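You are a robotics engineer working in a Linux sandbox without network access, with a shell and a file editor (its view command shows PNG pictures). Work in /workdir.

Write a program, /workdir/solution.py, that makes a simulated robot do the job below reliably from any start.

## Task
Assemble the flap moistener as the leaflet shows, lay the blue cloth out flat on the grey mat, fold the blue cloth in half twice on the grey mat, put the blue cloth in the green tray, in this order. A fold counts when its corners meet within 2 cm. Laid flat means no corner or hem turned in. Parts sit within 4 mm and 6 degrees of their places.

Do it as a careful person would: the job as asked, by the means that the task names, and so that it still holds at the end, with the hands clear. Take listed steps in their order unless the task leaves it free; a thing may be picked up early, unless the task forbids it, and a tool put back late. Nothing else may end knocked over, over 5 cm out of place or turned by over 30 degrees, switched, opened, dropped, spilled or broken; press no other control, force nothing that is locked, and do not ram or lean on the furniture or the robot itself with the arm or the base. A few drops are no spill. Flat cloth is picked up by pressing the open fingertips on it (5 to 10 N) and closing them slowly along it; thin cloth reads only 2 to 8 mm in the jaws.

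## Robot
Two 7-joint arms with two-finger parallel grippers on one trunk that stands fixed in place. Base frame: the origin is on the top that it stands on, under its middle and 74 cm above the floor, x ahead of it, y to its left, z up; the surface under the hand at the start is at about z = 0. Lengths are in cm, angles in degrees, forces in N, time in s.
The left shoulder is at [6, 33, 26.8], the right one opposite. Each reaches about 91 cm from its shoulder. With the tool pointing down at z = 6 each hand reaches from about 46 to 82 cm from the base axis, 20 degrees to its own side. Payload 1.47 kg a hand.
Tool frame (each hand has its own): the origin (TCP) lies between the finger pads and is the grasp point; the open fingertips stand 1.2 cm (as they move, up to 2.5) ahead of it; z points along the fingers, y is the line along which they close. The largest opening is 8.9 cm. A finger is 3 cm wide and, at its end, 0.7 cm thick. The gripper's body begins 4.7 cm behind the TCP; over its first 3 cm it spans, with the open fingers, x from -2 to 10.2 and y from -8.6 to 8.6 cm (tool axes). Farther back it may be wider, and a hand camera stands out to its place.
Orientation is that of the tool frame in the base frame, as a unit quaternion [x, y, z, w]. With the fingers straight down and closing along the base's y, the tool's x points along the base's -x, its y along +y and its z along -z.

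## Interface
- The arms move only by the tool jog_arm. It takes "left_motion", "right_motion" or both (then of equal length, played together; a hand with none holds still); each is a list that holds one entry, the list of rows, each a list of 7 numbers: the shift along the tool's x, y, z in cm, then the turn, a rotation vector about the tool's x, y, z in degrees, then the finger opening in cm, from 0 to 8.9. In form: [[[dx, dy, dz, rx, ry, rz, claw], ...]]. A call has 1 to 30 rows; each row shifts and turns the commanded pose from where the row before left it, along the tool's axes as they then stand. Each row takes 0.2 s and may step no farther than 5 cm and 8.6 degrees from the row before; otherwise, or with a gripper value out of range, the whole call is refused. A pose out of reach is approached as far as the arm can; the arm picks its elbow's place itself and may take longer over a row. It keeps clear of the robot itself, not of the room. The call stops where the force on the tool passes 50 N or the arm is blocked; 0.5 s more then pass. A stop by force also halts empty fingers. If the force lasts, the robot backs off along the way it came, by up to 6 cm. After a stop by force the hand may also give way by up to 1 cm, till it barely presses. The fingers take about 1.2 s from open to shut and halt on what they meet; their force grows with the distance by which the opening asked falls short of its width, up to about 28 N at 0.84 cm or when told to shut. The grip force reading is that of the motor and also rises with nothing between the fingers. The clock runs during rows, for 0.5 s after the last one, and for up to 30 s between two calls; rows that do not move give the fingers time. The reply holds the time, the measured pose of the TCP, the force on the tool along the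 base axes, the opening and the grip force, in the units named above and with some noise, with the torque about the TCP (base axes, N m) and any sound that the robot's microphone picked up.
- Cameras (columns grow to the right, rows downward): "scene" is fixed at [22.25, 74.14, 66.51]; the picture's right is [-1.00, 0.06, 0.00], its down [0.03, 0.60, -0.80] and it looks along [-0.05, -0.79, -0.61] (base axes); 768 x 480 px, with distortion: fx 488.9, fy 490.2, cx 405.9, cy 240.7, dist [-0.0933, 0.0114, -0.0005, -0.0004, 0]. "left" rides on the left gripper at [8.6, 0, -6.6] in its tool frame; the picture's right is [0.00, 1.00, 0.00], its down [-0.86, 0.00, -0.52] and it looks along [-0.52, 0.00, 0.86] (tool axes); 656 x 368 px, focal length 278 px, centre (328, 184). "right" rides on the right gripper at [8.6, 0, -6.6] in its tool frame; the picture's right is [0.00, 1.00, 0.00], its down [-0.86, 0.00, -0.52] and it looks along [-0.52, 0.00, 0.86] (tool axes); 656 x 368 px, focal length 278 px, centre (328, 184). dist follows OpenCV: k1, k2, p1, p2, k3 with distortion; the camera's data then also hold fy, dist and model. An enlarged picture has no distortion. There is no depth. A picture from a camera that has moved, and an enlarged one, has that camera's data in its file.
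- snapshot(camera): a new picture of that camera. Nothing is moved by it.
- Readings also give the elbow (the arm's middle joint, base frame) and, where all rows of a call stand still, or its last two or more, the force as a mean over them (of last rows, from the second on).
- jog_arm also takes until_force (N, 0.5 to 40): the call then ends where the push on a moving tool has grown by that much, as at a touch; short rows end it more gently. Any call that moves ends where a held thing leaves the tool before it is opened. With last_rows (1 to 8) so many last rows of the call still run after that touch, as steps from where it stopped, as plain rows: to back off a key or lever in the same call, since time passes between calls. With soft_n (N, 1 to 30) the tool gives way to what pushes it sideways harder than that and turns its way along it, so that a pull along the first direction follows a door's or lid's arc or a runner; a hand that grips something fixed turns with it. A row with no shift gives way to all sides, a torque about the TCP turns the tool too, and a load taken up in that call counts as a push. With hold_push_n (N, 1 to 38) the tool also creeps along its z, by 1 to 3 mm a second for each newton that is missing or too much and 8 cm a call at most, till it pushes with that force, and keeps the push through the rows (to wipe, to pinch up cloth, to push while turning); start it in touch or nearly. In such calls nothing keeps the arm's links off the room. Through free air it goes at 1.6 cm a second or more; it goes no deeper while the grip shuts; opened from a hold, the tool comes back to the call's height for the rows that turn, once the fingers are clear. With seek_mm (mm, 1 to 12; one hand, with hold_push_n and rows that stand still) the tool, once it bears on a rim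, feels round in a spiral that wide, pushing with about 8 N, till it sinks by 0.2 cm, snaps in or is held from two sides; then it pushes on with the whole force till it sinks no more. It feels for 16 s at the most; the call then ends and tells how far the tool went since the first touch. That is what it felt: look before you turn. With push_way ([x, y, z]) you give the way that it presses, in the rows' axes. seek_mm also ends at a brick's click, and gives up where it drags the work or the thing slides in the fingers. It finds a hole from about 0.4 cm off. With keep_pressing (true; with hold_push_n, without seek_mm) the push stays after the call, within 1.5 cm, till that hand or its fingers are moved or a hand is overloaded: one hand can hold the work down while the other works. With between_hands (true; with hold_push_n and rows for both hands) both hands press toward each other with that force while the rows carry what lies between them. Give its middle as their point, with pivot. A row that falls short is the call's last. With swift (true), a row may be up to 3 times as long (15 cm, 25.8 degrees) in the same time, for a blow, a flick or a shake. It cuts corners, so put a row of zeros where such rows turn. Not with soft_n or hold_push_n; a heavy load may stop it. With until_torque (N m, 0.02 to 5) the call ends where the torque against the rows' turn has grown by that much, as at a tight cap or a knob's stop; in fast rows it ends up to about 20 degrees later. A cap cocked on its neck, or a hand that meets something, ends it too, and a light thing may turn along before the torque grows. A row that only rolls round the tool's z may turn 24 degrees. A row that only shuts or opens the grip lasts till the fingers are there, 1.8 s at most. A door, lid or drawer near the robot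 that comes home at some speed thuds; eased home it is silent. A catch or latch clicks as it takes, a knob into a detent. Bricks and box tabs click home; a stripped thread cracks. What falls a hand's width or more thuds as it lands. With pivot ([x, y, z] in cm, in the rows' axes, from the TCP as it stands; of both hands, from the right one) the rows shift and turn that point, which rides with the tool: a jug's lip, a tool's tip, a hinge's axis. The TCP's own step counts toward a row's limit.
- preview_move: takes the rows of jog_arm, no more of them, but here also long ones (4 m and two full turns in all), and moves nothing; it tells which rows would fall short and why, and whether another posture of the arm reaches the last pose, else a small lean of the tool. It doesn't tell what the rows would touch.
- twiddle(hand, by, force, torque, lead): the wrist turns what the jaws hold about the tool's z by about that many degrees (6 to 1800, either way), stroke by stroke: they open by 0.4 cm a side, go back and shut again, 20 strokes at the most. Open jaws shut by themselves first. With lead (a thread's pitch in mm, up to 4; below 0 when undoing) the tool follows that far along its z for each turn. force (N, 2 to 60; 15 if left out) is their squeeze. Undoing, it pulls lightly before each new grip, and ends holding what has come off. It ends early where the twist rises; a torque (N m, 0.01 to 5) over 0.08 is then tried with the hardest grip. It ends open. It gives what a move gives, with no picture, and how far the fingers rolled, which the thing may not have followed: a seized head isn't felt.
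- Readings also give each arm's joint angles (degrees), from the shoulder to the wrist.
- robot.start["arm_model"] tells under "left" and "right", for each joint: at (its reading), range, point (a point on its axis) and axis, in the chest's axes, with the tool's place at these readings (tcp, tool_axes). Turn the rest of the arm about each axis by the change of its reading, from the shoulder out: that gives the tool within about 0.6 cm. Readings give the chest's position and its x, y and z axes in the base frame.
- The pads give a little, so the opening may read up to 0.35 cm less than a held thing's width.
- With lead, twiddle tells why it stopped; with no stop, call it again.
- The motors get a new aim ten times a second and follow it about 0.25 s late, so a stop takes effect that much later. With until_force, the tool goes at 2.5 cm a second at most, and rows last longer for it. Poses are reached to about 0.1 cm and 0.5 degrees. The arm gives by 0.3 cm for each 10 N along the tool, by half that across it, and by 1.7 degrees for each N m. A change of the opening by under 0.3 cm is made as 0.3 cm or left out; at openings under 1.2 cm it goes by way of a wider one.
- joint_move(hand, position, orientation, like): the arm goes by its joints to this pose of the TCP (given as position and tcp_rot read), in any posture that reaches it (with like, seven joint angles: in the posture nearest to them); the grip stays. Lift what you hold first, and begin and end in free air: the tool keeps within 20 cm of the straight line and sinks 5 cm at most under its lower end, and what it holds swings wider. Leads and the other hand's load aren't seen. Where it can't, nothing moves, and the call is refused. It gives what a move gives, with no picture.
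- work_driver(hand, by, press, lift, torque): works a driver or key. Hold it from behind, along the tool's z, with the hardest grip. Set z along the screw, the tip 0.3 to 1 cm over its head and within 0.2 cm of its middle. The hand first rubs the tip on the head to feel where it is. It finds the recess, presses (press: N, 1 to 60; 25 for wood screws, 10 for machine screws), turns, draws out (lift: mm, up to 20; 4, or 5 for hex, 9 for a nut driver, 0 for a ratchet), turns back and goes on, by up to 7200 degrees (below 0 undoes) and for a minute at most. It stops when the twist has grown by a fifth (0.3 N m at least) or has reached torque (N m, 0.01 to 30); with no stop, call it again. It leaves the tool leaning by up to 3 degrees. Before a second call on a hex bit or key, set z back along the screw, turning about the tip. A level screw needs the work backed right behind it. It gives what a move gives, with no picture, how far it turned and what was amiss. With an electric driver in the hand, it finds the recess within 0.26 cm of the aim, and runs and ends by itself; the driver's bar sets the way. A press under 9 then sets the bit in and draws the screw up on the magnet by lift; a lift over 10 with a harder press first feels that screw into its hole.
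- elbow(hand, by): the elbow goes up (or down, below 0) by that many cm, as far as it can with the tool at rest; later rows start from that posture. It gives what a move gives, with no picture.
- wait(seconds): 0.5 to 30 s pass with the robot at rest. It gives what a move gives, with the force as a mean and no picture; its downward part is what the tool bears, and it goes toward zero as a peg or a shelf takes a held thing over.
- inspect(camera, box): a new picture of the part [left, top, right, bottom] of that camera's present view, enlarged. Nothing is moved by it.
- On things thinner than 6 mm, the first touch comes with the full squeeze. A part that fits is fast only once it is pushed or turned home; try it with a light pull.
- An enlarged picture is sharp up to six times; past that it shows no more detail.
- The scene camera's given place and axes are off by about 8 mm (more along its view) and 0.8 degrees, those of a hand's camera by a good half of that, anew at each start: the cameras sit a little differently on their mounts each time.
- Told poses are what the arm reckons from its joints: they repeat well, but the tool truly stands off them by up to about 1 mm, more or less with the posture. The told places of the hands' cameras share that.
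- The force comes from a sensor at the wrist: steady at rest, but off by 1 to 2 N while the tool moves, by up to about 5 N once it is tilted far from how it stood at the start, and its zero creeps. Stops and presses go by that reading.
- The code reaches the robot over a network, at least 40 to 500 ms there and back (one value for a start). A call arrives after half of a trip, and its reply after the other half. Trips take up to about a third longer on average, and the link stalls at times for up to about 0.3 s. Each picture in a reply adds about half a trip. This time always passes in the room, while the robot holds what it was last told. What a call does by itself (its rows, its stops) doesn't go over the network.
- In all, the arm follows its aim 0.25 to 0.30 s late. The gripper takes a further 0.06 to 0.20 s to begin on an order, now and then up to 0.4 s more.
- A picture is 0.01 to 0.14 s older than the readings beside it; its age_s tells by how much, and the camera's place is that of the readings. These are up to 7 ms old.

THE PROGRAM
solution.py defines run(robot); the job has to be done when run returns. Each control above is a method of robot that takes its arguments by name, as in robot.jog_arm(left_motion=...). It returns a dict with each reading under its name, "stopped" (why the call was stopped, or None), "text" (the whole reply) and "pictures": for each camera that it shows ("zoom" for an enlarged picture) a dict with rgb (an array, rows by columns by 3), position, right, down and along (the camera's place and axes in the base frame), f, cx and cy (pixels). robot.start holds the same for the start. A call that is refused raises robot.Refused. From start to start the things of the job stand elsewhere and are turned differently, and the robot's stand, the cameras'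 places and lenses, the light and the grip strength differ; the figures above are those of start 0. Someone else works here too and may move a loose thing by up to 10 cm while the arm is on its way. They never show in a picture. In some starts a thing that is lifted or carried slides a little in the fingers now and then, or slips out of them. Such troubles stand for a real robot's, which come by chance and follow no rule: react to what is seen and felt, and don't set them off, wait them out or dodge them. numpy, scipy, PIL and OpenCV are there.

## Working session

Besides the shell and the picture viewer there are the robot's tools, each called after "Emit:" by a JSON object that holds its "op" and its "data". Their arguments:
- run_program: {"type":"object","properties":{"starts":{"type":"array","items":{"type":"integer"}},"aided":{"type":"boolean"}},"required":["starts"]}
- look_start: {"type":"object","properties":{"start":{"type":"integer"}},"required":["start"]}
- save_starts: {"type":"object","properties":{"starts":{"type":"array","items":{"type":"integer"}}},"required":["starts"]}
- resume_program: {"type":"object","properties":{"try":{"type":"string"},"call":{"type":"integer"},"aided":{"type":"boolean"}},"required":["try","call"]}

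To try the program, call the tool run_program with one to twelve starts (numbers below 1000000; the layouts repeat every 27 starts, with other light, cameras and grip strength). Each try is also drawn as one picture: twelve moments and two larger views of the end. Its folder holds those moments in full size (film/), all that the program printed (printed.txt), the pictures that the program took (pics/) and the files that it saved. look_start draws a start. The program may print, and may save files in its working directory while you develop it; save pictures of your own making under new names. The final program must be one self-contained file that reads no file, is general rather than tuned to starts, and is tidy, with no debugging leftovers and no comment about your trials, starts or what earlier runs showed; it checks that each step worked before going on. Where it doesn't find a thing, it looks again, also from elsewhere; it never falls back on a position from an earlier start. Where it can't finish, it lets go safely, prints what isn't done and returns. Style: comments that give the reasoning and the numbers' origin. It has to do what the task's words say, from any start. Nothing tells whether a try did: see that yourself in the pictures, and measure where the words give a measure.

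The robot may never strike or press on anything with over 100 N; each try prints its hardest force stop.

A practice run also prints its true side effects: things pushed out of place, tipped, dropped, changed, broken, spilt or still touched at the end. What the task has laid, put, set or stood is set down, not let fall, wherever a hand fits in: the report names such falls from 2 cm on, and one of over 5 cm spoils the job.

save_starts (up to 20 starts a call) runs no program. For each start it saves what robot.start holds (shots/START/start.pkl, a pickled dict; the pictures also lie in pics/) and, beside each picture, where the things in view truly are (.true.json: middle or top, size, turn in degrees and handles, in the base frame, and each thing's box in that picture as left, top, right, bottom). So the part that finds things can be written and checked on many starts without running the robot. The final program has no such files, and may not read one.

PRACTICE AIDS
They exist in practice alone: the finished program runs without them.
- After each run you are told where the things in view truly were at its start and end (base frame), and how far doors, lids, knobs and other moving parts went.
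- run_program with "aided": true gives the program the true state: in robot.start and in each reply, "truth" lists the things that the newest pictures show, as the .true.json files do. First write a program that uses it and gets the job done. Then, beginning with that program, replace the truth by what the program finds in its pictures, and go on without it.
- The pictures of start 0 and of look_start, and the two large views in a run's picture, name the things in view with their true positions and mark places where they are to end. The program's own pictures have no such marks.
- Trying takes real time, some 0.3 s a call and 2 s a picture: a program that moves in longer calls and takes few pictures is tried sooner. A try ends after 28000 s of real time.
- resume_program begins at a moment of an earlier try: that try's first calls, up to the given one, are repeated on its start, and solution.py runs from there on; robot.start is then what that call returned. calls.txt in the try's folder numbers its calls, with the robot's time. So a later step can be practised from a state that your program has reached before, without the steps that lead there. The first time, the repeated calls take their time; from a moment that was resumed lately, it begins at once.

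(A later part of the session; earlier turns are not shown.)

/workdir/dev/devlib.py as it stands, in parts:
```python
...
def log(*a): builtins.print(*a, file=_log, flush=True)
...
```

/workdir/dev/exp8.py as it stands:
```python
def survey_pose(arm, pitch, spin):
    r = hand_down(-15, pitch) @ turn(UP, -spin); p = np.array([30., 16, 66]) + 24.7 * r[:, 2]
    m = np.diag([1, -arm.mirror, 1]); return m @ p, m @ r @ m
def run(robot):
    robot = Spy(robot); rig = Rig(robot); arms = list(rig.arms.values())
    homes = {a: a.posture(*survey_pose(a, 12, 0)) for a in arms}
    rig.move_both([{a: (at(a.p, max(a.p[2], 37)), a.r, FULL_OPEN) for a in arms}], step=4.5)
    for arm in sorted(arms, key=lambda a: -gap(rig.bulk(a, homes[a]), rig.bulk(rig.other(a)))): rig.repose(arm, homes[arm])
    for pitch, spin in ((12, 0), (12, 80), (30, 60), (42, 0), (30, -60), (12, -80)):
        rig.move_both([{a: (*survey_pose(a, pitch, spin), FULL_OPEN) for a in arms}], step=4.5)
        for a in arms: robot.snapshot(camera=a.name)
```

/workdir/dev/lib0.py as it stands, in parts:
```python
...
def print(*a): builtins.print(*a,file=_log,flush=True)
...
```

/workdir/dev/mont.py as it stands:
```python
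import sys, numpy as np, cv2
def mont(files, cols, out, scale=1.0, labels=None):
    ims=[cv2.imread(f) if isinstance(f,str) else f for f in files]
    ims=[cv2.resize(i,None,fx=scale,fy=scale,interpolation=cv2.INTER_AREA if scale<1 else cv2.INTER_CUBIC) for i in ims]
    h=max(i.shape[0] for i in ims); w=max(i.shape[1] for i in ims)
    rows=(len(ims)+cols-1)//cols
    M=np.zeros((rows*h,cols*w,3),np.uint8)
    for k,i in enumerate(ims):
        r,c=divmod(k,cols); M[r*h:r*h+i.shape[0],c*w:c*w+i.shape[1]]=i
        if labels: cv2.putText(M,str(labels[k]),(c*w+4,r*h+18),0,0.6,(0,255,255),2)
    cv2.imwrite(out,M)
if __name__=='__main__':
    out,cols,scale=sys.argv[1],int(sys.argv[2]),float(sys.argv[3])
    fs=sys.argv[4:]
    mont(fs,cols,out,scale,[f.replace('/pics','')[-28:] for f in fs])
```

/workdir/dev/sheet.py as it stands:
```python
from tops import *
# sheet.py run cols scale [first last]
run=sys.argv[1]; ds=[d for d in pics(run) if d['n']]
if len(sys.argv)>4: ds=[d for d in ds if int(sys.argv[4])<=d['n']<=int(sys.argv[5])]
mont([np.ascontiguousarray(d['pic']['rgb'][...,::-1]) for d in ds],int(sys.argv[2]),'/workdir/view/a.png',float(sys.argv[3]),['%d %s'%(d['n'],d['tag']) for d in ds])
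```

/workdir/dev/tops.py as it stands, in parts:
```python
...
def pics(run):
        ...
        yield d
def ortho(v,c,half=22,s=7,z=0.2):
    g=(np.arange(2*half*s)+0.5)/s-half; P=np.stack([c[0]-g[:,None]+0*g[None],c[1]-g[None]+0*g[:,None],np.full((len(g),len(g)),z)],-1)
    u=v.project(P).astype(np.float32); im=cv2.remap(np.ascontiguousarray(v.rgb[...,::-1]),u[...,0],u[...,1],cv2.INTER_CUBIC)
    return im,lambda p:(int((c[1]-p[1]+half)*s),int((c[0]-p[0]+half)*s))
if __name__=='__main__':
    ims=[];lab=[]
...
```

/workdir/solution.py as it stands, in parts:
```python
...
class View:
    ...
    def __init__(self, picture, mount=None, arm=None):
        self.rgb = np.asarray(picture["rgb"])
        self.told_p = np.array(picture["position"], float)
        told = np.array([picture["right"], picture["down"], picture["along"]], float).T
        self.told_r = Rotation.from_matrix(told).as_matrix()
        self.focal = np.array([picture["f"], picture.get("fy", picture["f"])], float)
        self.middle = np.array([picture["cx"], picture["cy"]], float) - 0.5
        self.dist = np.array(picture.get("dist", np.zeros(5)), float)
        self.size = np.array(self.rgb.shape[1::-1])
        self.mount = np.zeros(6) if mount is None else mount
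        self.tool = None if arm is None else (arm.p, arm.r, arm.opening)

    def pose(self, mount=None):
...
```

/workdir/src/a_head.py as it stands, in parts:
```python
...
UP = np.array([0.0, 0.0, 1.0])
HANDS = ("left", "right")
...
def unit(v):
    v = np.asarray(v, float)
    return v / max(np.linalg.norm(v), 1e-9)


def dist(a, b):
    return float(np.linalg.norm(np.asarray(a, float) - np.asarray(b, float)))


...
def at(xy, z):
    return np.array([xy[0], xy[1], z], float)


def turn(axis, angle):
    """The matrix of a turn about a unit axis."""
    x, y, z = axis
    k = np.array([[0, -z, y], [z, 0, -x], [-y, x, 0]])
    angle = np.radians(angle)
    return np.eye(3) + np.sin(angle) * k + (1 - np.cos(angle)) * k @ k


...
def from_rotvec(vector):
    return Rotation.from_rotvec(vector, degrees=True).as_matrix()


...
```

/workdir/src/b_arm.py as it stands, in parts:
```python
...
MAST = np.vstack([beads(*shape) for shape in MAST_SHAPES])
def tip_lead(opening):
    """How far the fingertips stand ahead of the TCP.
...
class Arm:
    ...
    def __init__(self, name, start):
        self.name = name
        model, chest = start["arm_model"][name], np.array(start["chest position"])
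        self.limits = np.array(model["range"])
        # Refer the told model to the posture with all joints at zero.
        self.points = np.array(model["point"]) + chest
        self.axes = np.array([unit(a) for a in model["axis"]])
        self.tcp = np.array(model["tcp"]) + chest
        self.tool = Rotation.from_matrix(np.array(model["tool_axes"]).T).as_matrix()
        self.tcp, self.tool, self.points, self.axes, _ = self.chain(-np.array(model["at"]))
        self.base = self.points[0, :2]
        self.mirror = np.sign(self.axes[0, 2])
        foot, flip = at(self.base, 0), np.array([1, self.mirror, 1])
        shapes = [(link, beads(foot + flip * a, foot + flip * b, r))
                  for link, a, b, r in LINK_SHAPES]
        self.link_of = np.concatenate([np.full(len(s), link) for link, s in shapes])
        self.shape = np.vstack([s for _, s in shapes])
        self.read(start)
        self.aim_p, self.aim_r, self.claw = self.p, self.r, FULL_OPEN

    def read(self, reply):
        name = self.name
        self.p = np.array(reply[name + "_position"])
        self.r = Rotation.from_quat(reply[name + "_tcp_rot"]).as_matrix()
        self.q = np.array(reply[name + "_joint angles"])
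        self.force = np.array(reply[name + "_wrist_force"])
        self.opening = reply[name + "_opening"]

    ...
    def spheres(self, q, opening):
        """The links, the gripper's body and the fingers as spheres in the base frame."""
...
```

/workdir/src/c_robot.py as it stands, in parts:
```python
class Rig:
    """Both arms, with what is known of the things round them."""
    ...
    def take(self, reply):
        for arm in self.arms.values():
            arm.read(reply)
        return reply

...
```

View /workdir/view/b.png

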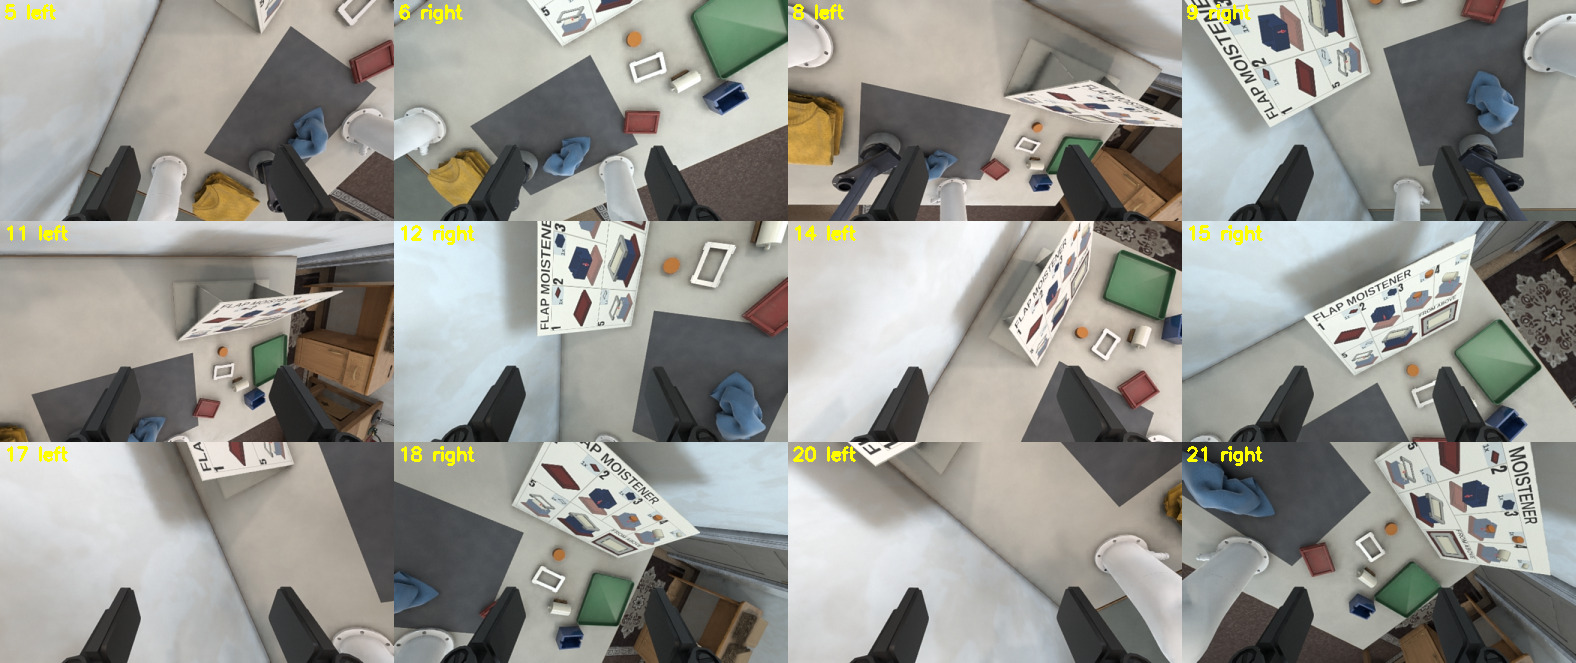

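View /workdir/view/a.png

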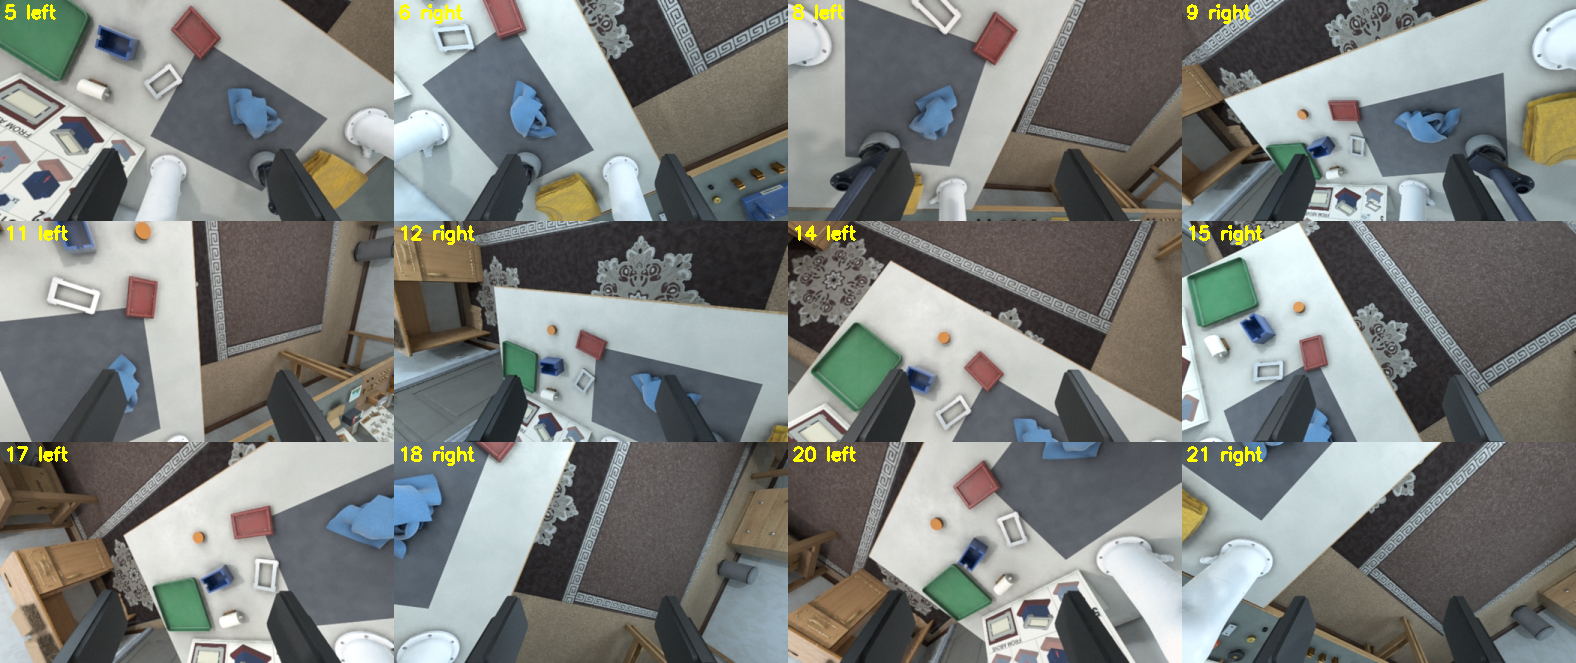

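```bash
cd /workdir; cat > src/d_camera.py <<'E'
# ---------------------------------------------------------------------------------------------
# Pictures
# ---------------------------------------------------------------------------------------------

class View:
    """A picture from a hand's camera.

    `mount` is the camera's error on its mount (a shift and a turn, in its own axes). All views
    of one camera share that array, so that calibrating it corrects them all.
    """

    def __init__(self, picture, arm, robot_spheres):
        self.rgb = np.asarray(picture["rgb"])
        self.hand, self.mount = arm.name, arm.mount
        self.told_p = np.array(picture["position"], float)
        told = np.array([picture["right"], picture["down"], picture["along"]], float).T
        self.told_r = Rotation.from_matrix(told).as_matrix()
        self.focal = float(picture["f"])
        self.middle = np.array([picture["cx"], picture["cy"]], float) - 0.5
        self.size = np.array(self.rgb.shape[1::-1])
        # Ratios of brightness and colour hold in any light, so all work is done on logarithms.
        self.log = np.log(cv2.GaussianBlur(self.rgb.astype(np.float32), (0, 0), 0.6) + 12)
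        self.free = np.ones(self.rgb.shape[:2], np.uint8)
        for side in (-1, 1):
            half, tip = arm.opening / 2, tip_lead(arm.opening)
            finger = [(x, side * (half + y), tip - back) for x in (-1.7, 1.7) for y, back in
                      ((-0.2, -0.2), (0.9, -0.2), (2.0, 3.0), (4.2, 5.5), (-0.6, 5.5))]
            self.hide(np.array(finger) @ arm.r.T + arm.p)
        p, r = self.pose()
        for *centre, radius in robot_spheres:
            if (centre - p) @ r[:, 2] > radius + 4:
                self.hide(centre + (radius + 0.6) * BALL)

    def hide(self, points):
        """Mark the outline of these points as showing nothing of the top."""
        pixels = np.clip(self.project(points), -3000, 3000)
        cv2.fillConvexPoly(self.free, cv2.convexHull(np.int32(pixels)), 0)

    def pose(self, mount=None):
        mount = self.mount if mount is None else mount
        return self.told_p + self.told_r @ mount[:3], self.told_r @ from_rotvec(mount[3:])

    def project(self, points, mount=None):
        """Pixels of points in the base frame; far outside the picture for those behind it."""
        p, r = self.pose(mount)
        local = (np.asarray(points, float) - p) @ r
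        return local[..., :2] / np.maximum(local[..., 2:], 1e-3) * self.focal + self.middle

    def rays(self, pixels):
        flat = (np.asarray(pixels, float) - self.middle) / self.focal
        return np.concatenate([flat, np.ones_like(flat[..., :1])], axis=-1) @ self.pose()[1].T

    def on_level(self, pixels, z):
        """Where the rays through these pixels meet the level z."""
        p, rays = self.pose()[0], self.rays(pixels)
        return p + rays * ((z - p[2]) / np.minimum(rays[..., 2:], -1e-3))

    def sample(self, picture, pixels):
        pixels = np.clip(pixels, -9, 9000).astype(np.float32)
        return cv2.remap(picture, pixels[..., 0], pixels[..., 1], cv2.INTER_LINEAR)

    def shows(self, pixels):
        """Whether these pixels lie in the picture, with nothing of the robot before them."""
        u, v = np.moveaxis(np.clip(np.rint(pixels), -1, self.size).astype(int), -1, 0)
        inside = (u > 0) & (v > 0) & (u < self.size[0] - 1) & (v < self.size[1] - 1)
        return inside & (self.free[v * inside, u * inside] > 0)


BALL = np.array([unit(d) for d in itertools.product((-1, 0, 1), repeat=3) if any(d)])


class Chart:
    """A level grid over a square of the top, on which pictures are laid together."""

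    def __init__(self, centre, half, step):
        marks = np.arange(-half, half + step / 2, step)
        self.xy = np.stack(np.meshgrid(centre[0] + marks, centre[1] + marks), axis=-1)
        self.step = step

    def lay(self, view, picture, z):
        """A picture's values on the level z, NaN where the view does not show it."""
        pixels = view.project(np.dstack([self.xy, np.full(self.xy.shape[:2], z)]))
        values = view.sample(picture, pixels)
        values[~view.shows(pixels)] = np.nan
        return values

    def merge(self, views, cue, z):
        """The median over the views of cue(view): what stands off the level z drops out."""
        layers = np.sort([self.lay(view, cue(view), z) for view in views], axis=0)
        count = np.isfinite(layers).sum(axis=0, keepdims=True)
        low, high = (np.take_along_axis(layers, np.maximum(count - k, 0) // 2, 0) for k in (1, 0))
        return ((low + high) / 2)[0]

    def stamp(self, points, weights):
        """A kernel that sums a chart's values at these offsets with these weights."""
        cells = np.rint(np.asarray(points)[:, :2] / self.step).astype(int)
        reach = np.abs(cells).max()
        kernel = np.zeros((2 * reach + 1, 2 * reach + 1), np.float32)
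        np.add.at(kernel, (cells[:, 1] + reach, cells[:, 0] + reach), weights)
        return kernel

    def peak(self, scores):
        index = np.unravel_index(np.argmax(scores), scores.shape)
        return float(scores[index]), self.xy[index]


def gather(chart_values, kernel):
    return cv2.filter2D(np.nan_to_num(chart_values).astype(np.float32), -1, kernel,
                        borderType=cv2.BORDER_CONSTANT)


def rectangle(length, width, z, step, margin=0.0):
    """Points along the sides of a rectangle, and the outward normals there."""
    points, normals = [], []
    for normal, out, span in (((1, 0), length, width), ((0, 1), width, length)):
        along = np.arange(0, span / 2 - margin, step)
        for sign, s in itertools.product((1, -1), np.r_[-along[:0:-1], along]):
            n = sign * np.array([*normal, 0.0])
            points.append(n * out / 2 + np.cross(UP, n) * s + UP * z)
            normals.append(n)
    return np.array(points), np.array(normals)


def placed(points, pose):
    """Points of a thing's own frame in the base frame; a pose is (x, y, yaw)."""
    return points @ turn(UP, pose[2]).T + at(pose, 0)


def across_edges(view, points, tangents, reach):
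    """(pixels, normals, offsets, slopes) of the colours across the edges through these points."""
    pixels = view.project(points)
    along = view.project(points + 0.05 * tangents) - pixels
    normals = along[:, ::-1] * (-1, 1) / np.maximum(np.hypot(*along.T), 1e-9)[:, None]
    offsets = np.arange(-reach - 1, reach + 1.25, 0.5)
    colours = view.sample(view.log, pixels[:, None] + offsets[None, :, None] * normals[:, None])
    return pixels, normals, offsets[2:-2], colours[:, 4:] - colours[:, :-4]


def strongest(offsets, strength):
    """The offset of each row's peak, between the samples, and the peak's height."""
    rows, index = np.arange(len(strength)), np.argmax(strength[:, 1:-1], axis=1) + 1
    a, b, c = (strength[rows, index + k] for k in (-1, 0, 1))
    shift = np.clip((a - c) / np.minimum(2 * (a - 2 * b + c), -1e-6), -0.5, 0.5)
    return offsets[index] + 0.5 * shift, b


E
cat > src/e_room.py <<'E'
# ---------------------------------------------------------------------------------------------
# The room: mat, camera calibration, leaflet and wall
# ---------------------------------------------------------------------------------------------

MAT_SIZE = (46.0, 34.0)
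WALL_FROM_MAT = 48.5         # the wall runs along the mat, this far from its middle
LEAFLET_SIZE = (42.0, 19.3, 26.5)


def brightness(view):
    return view.log.mean(axis=2)


def find_mat(views):
    """(x, y, yaw) of the dark rectangle on the light top, or None."""
    chart = Chart((22, 0), 60, 0.5)
    light = chart.merge(views, lambda v: brightness(v) - np.percentile(brightness(v), 75), 0)
    dark = np.clip(-light, 0.2, 0.6) - 0.4
    rim, normals = rectangle(*MAT_SIZE, 0, 0.5)
    points = np.vstack([rim - normals * 1.2, rim + normals * 1.2])
    weights = np.repeat([2.5, -2.5], len(rim)) / len(rim)
    score, xy, yaw = max(((*chart.peak(gather(dark, chart.stamp(placed(points, (0, 0, yaw)),
                                                                weights))), yaw)
                          for yaw in range(0, 180, 3)), key=lambda found: found[0])
    return np.array([*xy, yaw]) if score > 0.5 else None


def calibrate(views, mat):
    """Fit the mat's pose and both cameras' mounts to the mat's edges in all the views.

    Returns the mat's pose and, for each hand, how far its camera's mount is still in doubt (cm).
    """
    rim, normals = rectangle(*MAT_SIZE, 0.05, 0.7, margin=1.0)
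    tangents = np.cross(UP, normals)
    mounts = {view.hand: view.mount for view in views}
    slot = {hand: slice(3 + 6 * k, 9 + 6 * k) for k, hand in enumerate(mounts)}
    state = np.concatenate([mat, *mounts.values()])
    for reach in (14, 7, 3, 2):
        seen = []
        for view in views:
            pixels, across, offsets, slopes = across_edges(
                view, placed(rim, state), placed(tangents, (0, 0, state[2])), reach)
            # Seen from above, the normals in the picture point out of the mat: dark to light.
            shift, height = strongest(offsets, slopes.min(axis=2))
            good = view.shows(pixels) & (height > 0.2)
            seen.append((view, good, (pixels + shift[:, None] * across)[good], across[good]))

        def misses(state):
            points = placed(rim, state)
            edges = [((view.project(points[good], state[slot[view.hand]]) - found) * across).sum(1)
                     for view, good, found, across in seen]
            return np.concatenate(edges + [state[3:] * 0.5])

        fit = optimize.least_squares(misses, state, loss="cauchy", f_scale=reach / 5)
        state = fit.x
        for hand, mount in mounts.items():
            mount[:] = state[slot[hand]]
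    spread = np.sqrt(np.diag(np.linalg.inv(fit.jac.T @ fit.jac)))
    return state[:3], {hand: float(spread[slot[hand]][:3].max()) for hand in mounts}


def raised_points(views):
    """Points of printed things above the top, from features matched between the views."""
    sift, matcher = cv2.SIFT_create(), cv2.BFMatcher()
    features = [sift.detectAndCompute(cv2.cvtColor(v.rgb, cv2.COLOR_RGB2GRAY), v.free)
                for v in views]
    points = []
    for (a, (keys_a, marks_a)), (b, (keys_b, marks_b)) in itertools.combinations(
            zip(views, features), 2):
        eye_a, eye_b = a.pose()[0], b.pose()[0]
        if dist(eye_a, eye_b) < 6 or min(len(keys_a), len(keys_b)) < 2:
            continue
        for best, second in matcher.knnMatch(marks_a, marks_b, k=2):
            if best.distance < 0.75 * second.distance:
                ray_a = a.rays(keys_a[best.queryIdx].pt)
                ray_b = b.rays(keys_b[best.trainIdx].pt)
                s, t = np.linalg.lstsq(np.c_[ray_a, -ray_b], eye_b - eye_a, rcond=None)[0]
                if min(s, t) > 12 and dist(eye_a + s * ray_a, eye_b + t * ray_b) < 0.25:
                    points.append(eye_a + s * ray_a)
    points = np.reshape(points, (-1, 3))
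    return points[(points[:, 2] > 2) & (points[:, 2] < LEAFLET_SIZE[2] + 1)]


E
python3 - <<'E'
s=open('/workdir/src/b_arm.py').read()
s=s.replace("""        self.read(start)
        self.aim_p""","""        self.mount = np.zeros(6)
        self.read(start)
        self.aim_p""")
open('/workdir/src/b_arm.py','w').write(s)
s=open('/workdir/dev/tops.py').read()
s=s.replace("def ortho(","""class _R: pass
def load(run,lo=1,hi=9999,mounts=None):
    rb=_R(); rb.start=pickle.load(open('/workdir/shots/1/start.pkl','rb')); rig=Rig(rb); out=[]; T={}
    if mounts is not None:
        for h in HANDS: rig.arms[h].mount[:]=mounts[h]
    for d in pics(run):
        for k,x in d['T'].items(): T.setdefault(k,{}).update(x)
        if d['tag'] not in HANDS or not lo<=d['n']<=hi: continue
        rig.take(d['read'])
        v=View(d['pic'],rig.arms[d['tag']],np.vstack([MAST]+[a.spheres(a.q,a.opening)[0] for a in rig.arms.values()])); v.n=d['n']; v.T=d['T']; v.TT={k:dict(x) for k,x in T.items()}; v.read=d['read']; out.append(v)
    return rig,out,T
def ortho(""").replace("if __name__=='__main__':","if __name__=='__main__0':")
open('/workdir/dev/tops.py','w').write(s)
E
cat > dev/t_room.py <<'E'
from tops import *
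import time
np.set_printoptions(precision=2,suppress=True,linewidth=200)
ims=[]
for run in sys.argv[1:]:
    t=time.time(); rig,views,T=load(run,1,21); t1=time.time(); mat=find_mat(views); t2=time.time(); m,sp=calibrate(views,mat); t3=time.time()
    print(run,mat,m,T['grey mat']['top'],T['grey mat']['yaw'],sp,'t %.1f %.1f %.1f'%(t1-t,t2-t1,t3-t2))
    for a in rig.arms.values(): print('  ',a.name,a.mount)
    for h in HANDS:
        for a in rig.arms.values(): a.mount[:]=0
        m,sp=calibrate([v for v in views if v.hand==h],mat); print('   alone',m,rig.arms[h].mount,sp)
    m,sp=calibrate(views,mat)
    P=raised_points(views); l=T['moistener leaflet']; Q=(P-at(l['centre'],0))@turn(UP,l['yaw']); print(len(P),time.time()-t3)
    im=np.zeros((300,600,3),np.uint8)
    for q in Q: cv2.circle(im,(int(150+q[0]*5),int(280-q[2]*9)),1,(255,255,255)); cv2.circle(im,(int(450+q[1]*9),int(280-q[2]*9)),1,(0,255,255))
    ims.append(im)
v=views[3]; im=v.rgb[...,::-1].copy(); im[v.free==0]//=2; im[v.free==0,2]+=80; ims.append(im[68:])
v=views[0]; im=v.rgb[...,::-1].copy(); im[v.free==0]//=2; im[v.free==0,2]+=80; ims.append(im[68:])
mont(ims,2,'/workdir/view/a.png')
E
cd dev; python3 t_room.py ../runs/014*
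```

```text
../runs/014_start20 [28.5 24.5 90. ] [28.18 24.08 89.91] [28.3, 24.0, 0.0] -90.0 {'left': 0.07281237183378725, 'right': 0.13104743488695828} t 0.1 0.3 0.1
   left [ 0.12 -0.04 -0.24  0.22 -0.18  0.08]
   right [ 0.3  -0.29  0.31 -0.51  0.08 -0.25]
   alone [28.19 24.02 89.94] [ 0.13 -0.08 -0.23  0.2  -0.16  0.01] {'left': 0.07504676727959969}
   alone [28.13 24.12 90.06] [ 0.22 -0.22  0.21 -0.46  0.13 -0.26] {'right': 0.12899253540421265}
1812 0.9419825077056885
../runs/014_start6 [15.   6.5 45. ] [15.9   6.63 45.06] [16.0, 6.6, 0.0] 45.0 {'left': 0.06627415466462404, 'right': 0.06749993470723607} t 0.1 0.3 0.1
   left [ 0.06  0.14  0.9   0.07 -0.33 -0.13]
   right [ 0.1  -0.48 -0.17  0.2  -0.49  0.09]
   alone [15.9   6.61 45.08] [ 0.05  0.13  0.9   0.06 -0.32 -0.15] {'left': 0.0695888686564599}
   alone [15.9   6.63 45.05] [ 0.1  -0.47 -0.17  0.2  -0.49  0.1 ] {'right': 0.0736755888578255}
277 1.050109624862671
../runs/014_start8 [ 14.   -8.5 135. ] [ 13.48  -9.   134.96] [13.6, -9.0, 0.0] -45.0 {'left': 0.07770082424665924, 'right': 0.06988266275969468} t 0.1 0.3 0.1
   left [-0.57 -0.02  0.01 -0.16  0.24  0.36]
   right [ 0.29 -0.02 -0.97  0.19  0.5  -0.54]
   alone [ 13.5   -9.05 134.99] [-0.58 -0.01  0.02 -0.14  0.27  0.31] {'left': 0.08057997305249191}
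   alone [ 13.48  -8.95 134.92] [ 0.3  -0.03 -0.97  0.18  0.46 -0.49] {'right': 0.07209918398704784}
1161 0.7949504852294922
../runs/014_start9 [23.5 14.  90. ] [23.35 14.08 89.92] [23.3, 14.0, 0.0] -90.0 {'left': 0.07144536500503167, 'right': 0.08711580401189492} t 0.1 0.3 0.1
   left [ 0.04 -0.18  0.37 -0.01 -0.25 -0.05]
   right [-0.26 -0.19  0.28 -0.18  0.09  0.41]
   alone [23.38 14.03 89.9 ] [ 0.03 -0.27  0.4  -0.07 -0.22 -0.09] {'left': 0.07874912759746079}
   alone [23.27 14.05 90.06] [-0.29 -0.23  0.24 -0.24  0.14  0.32] {'right': 0.07980483396831464}
1141 0.750169038772583
```

View /workdir/view/a.png

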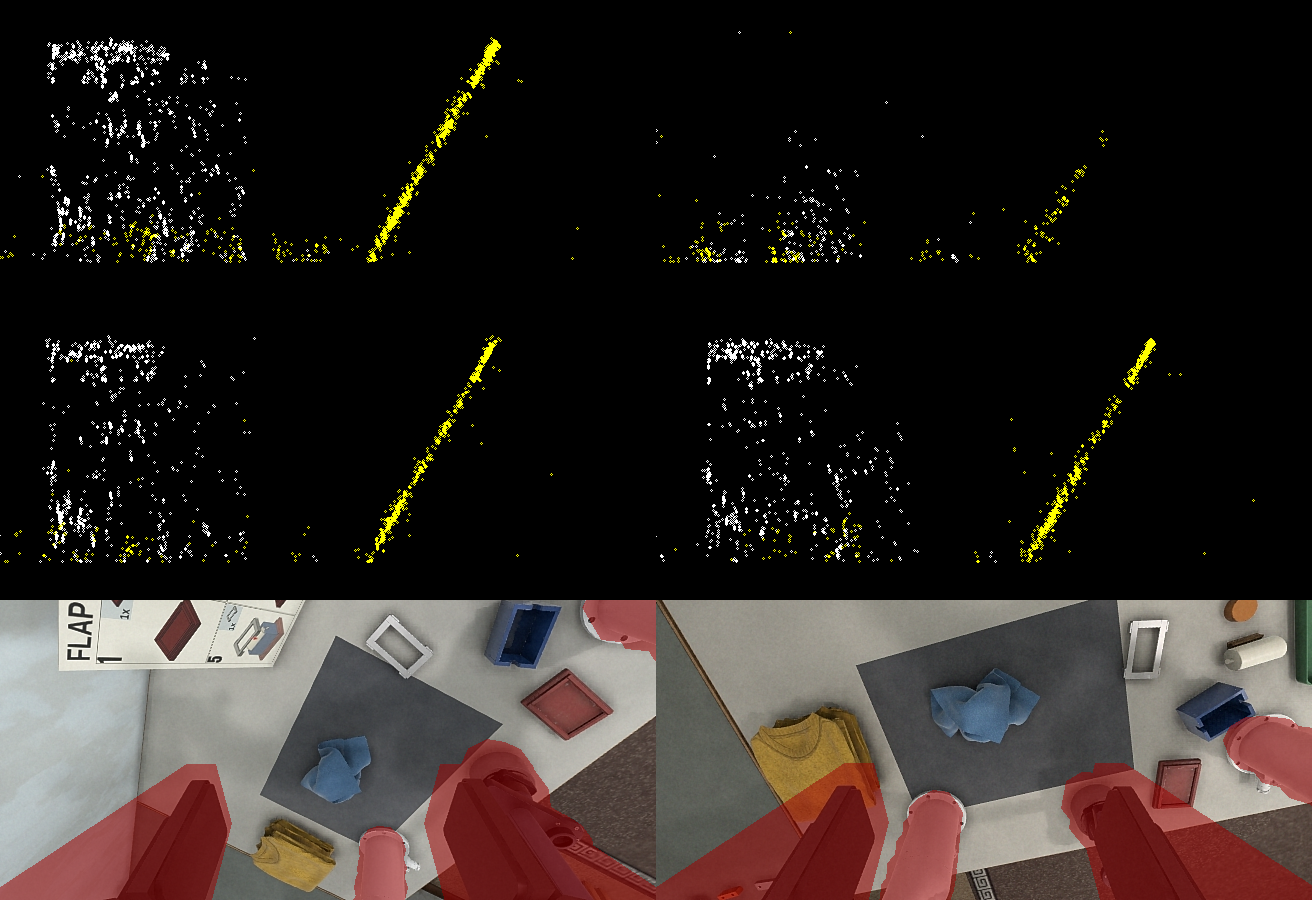

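```bash
cd /workdir
ls runs/003_start13/pics/ | tr '\n' ' '; cd runs/003_start13/pics; python3 /workdir/dev/mont.py /workdir/view/a.png 3 0.8 $(ls *zoom.png)
```

```text
000_left.json 000_left.png 000_right.json 000_right.png 000_scene.json 000_scene.png 001_zoom.json 001_zoom.png 005_zoom.json 005_zoom.png 007_zoom.json 007_zoom.png 009_zoom.json 009_zoom.png 012_zoom.json 012_zoom.png 014_zoom.json 014_zoom.png 017_zoom.json 017_zoom.png 019_zoom.json 019_zoom.png 021_zoom.json 021_zoom.png 024_zoom.json 024_zoom.png 026_zoom.json 026_zoom.png 
```

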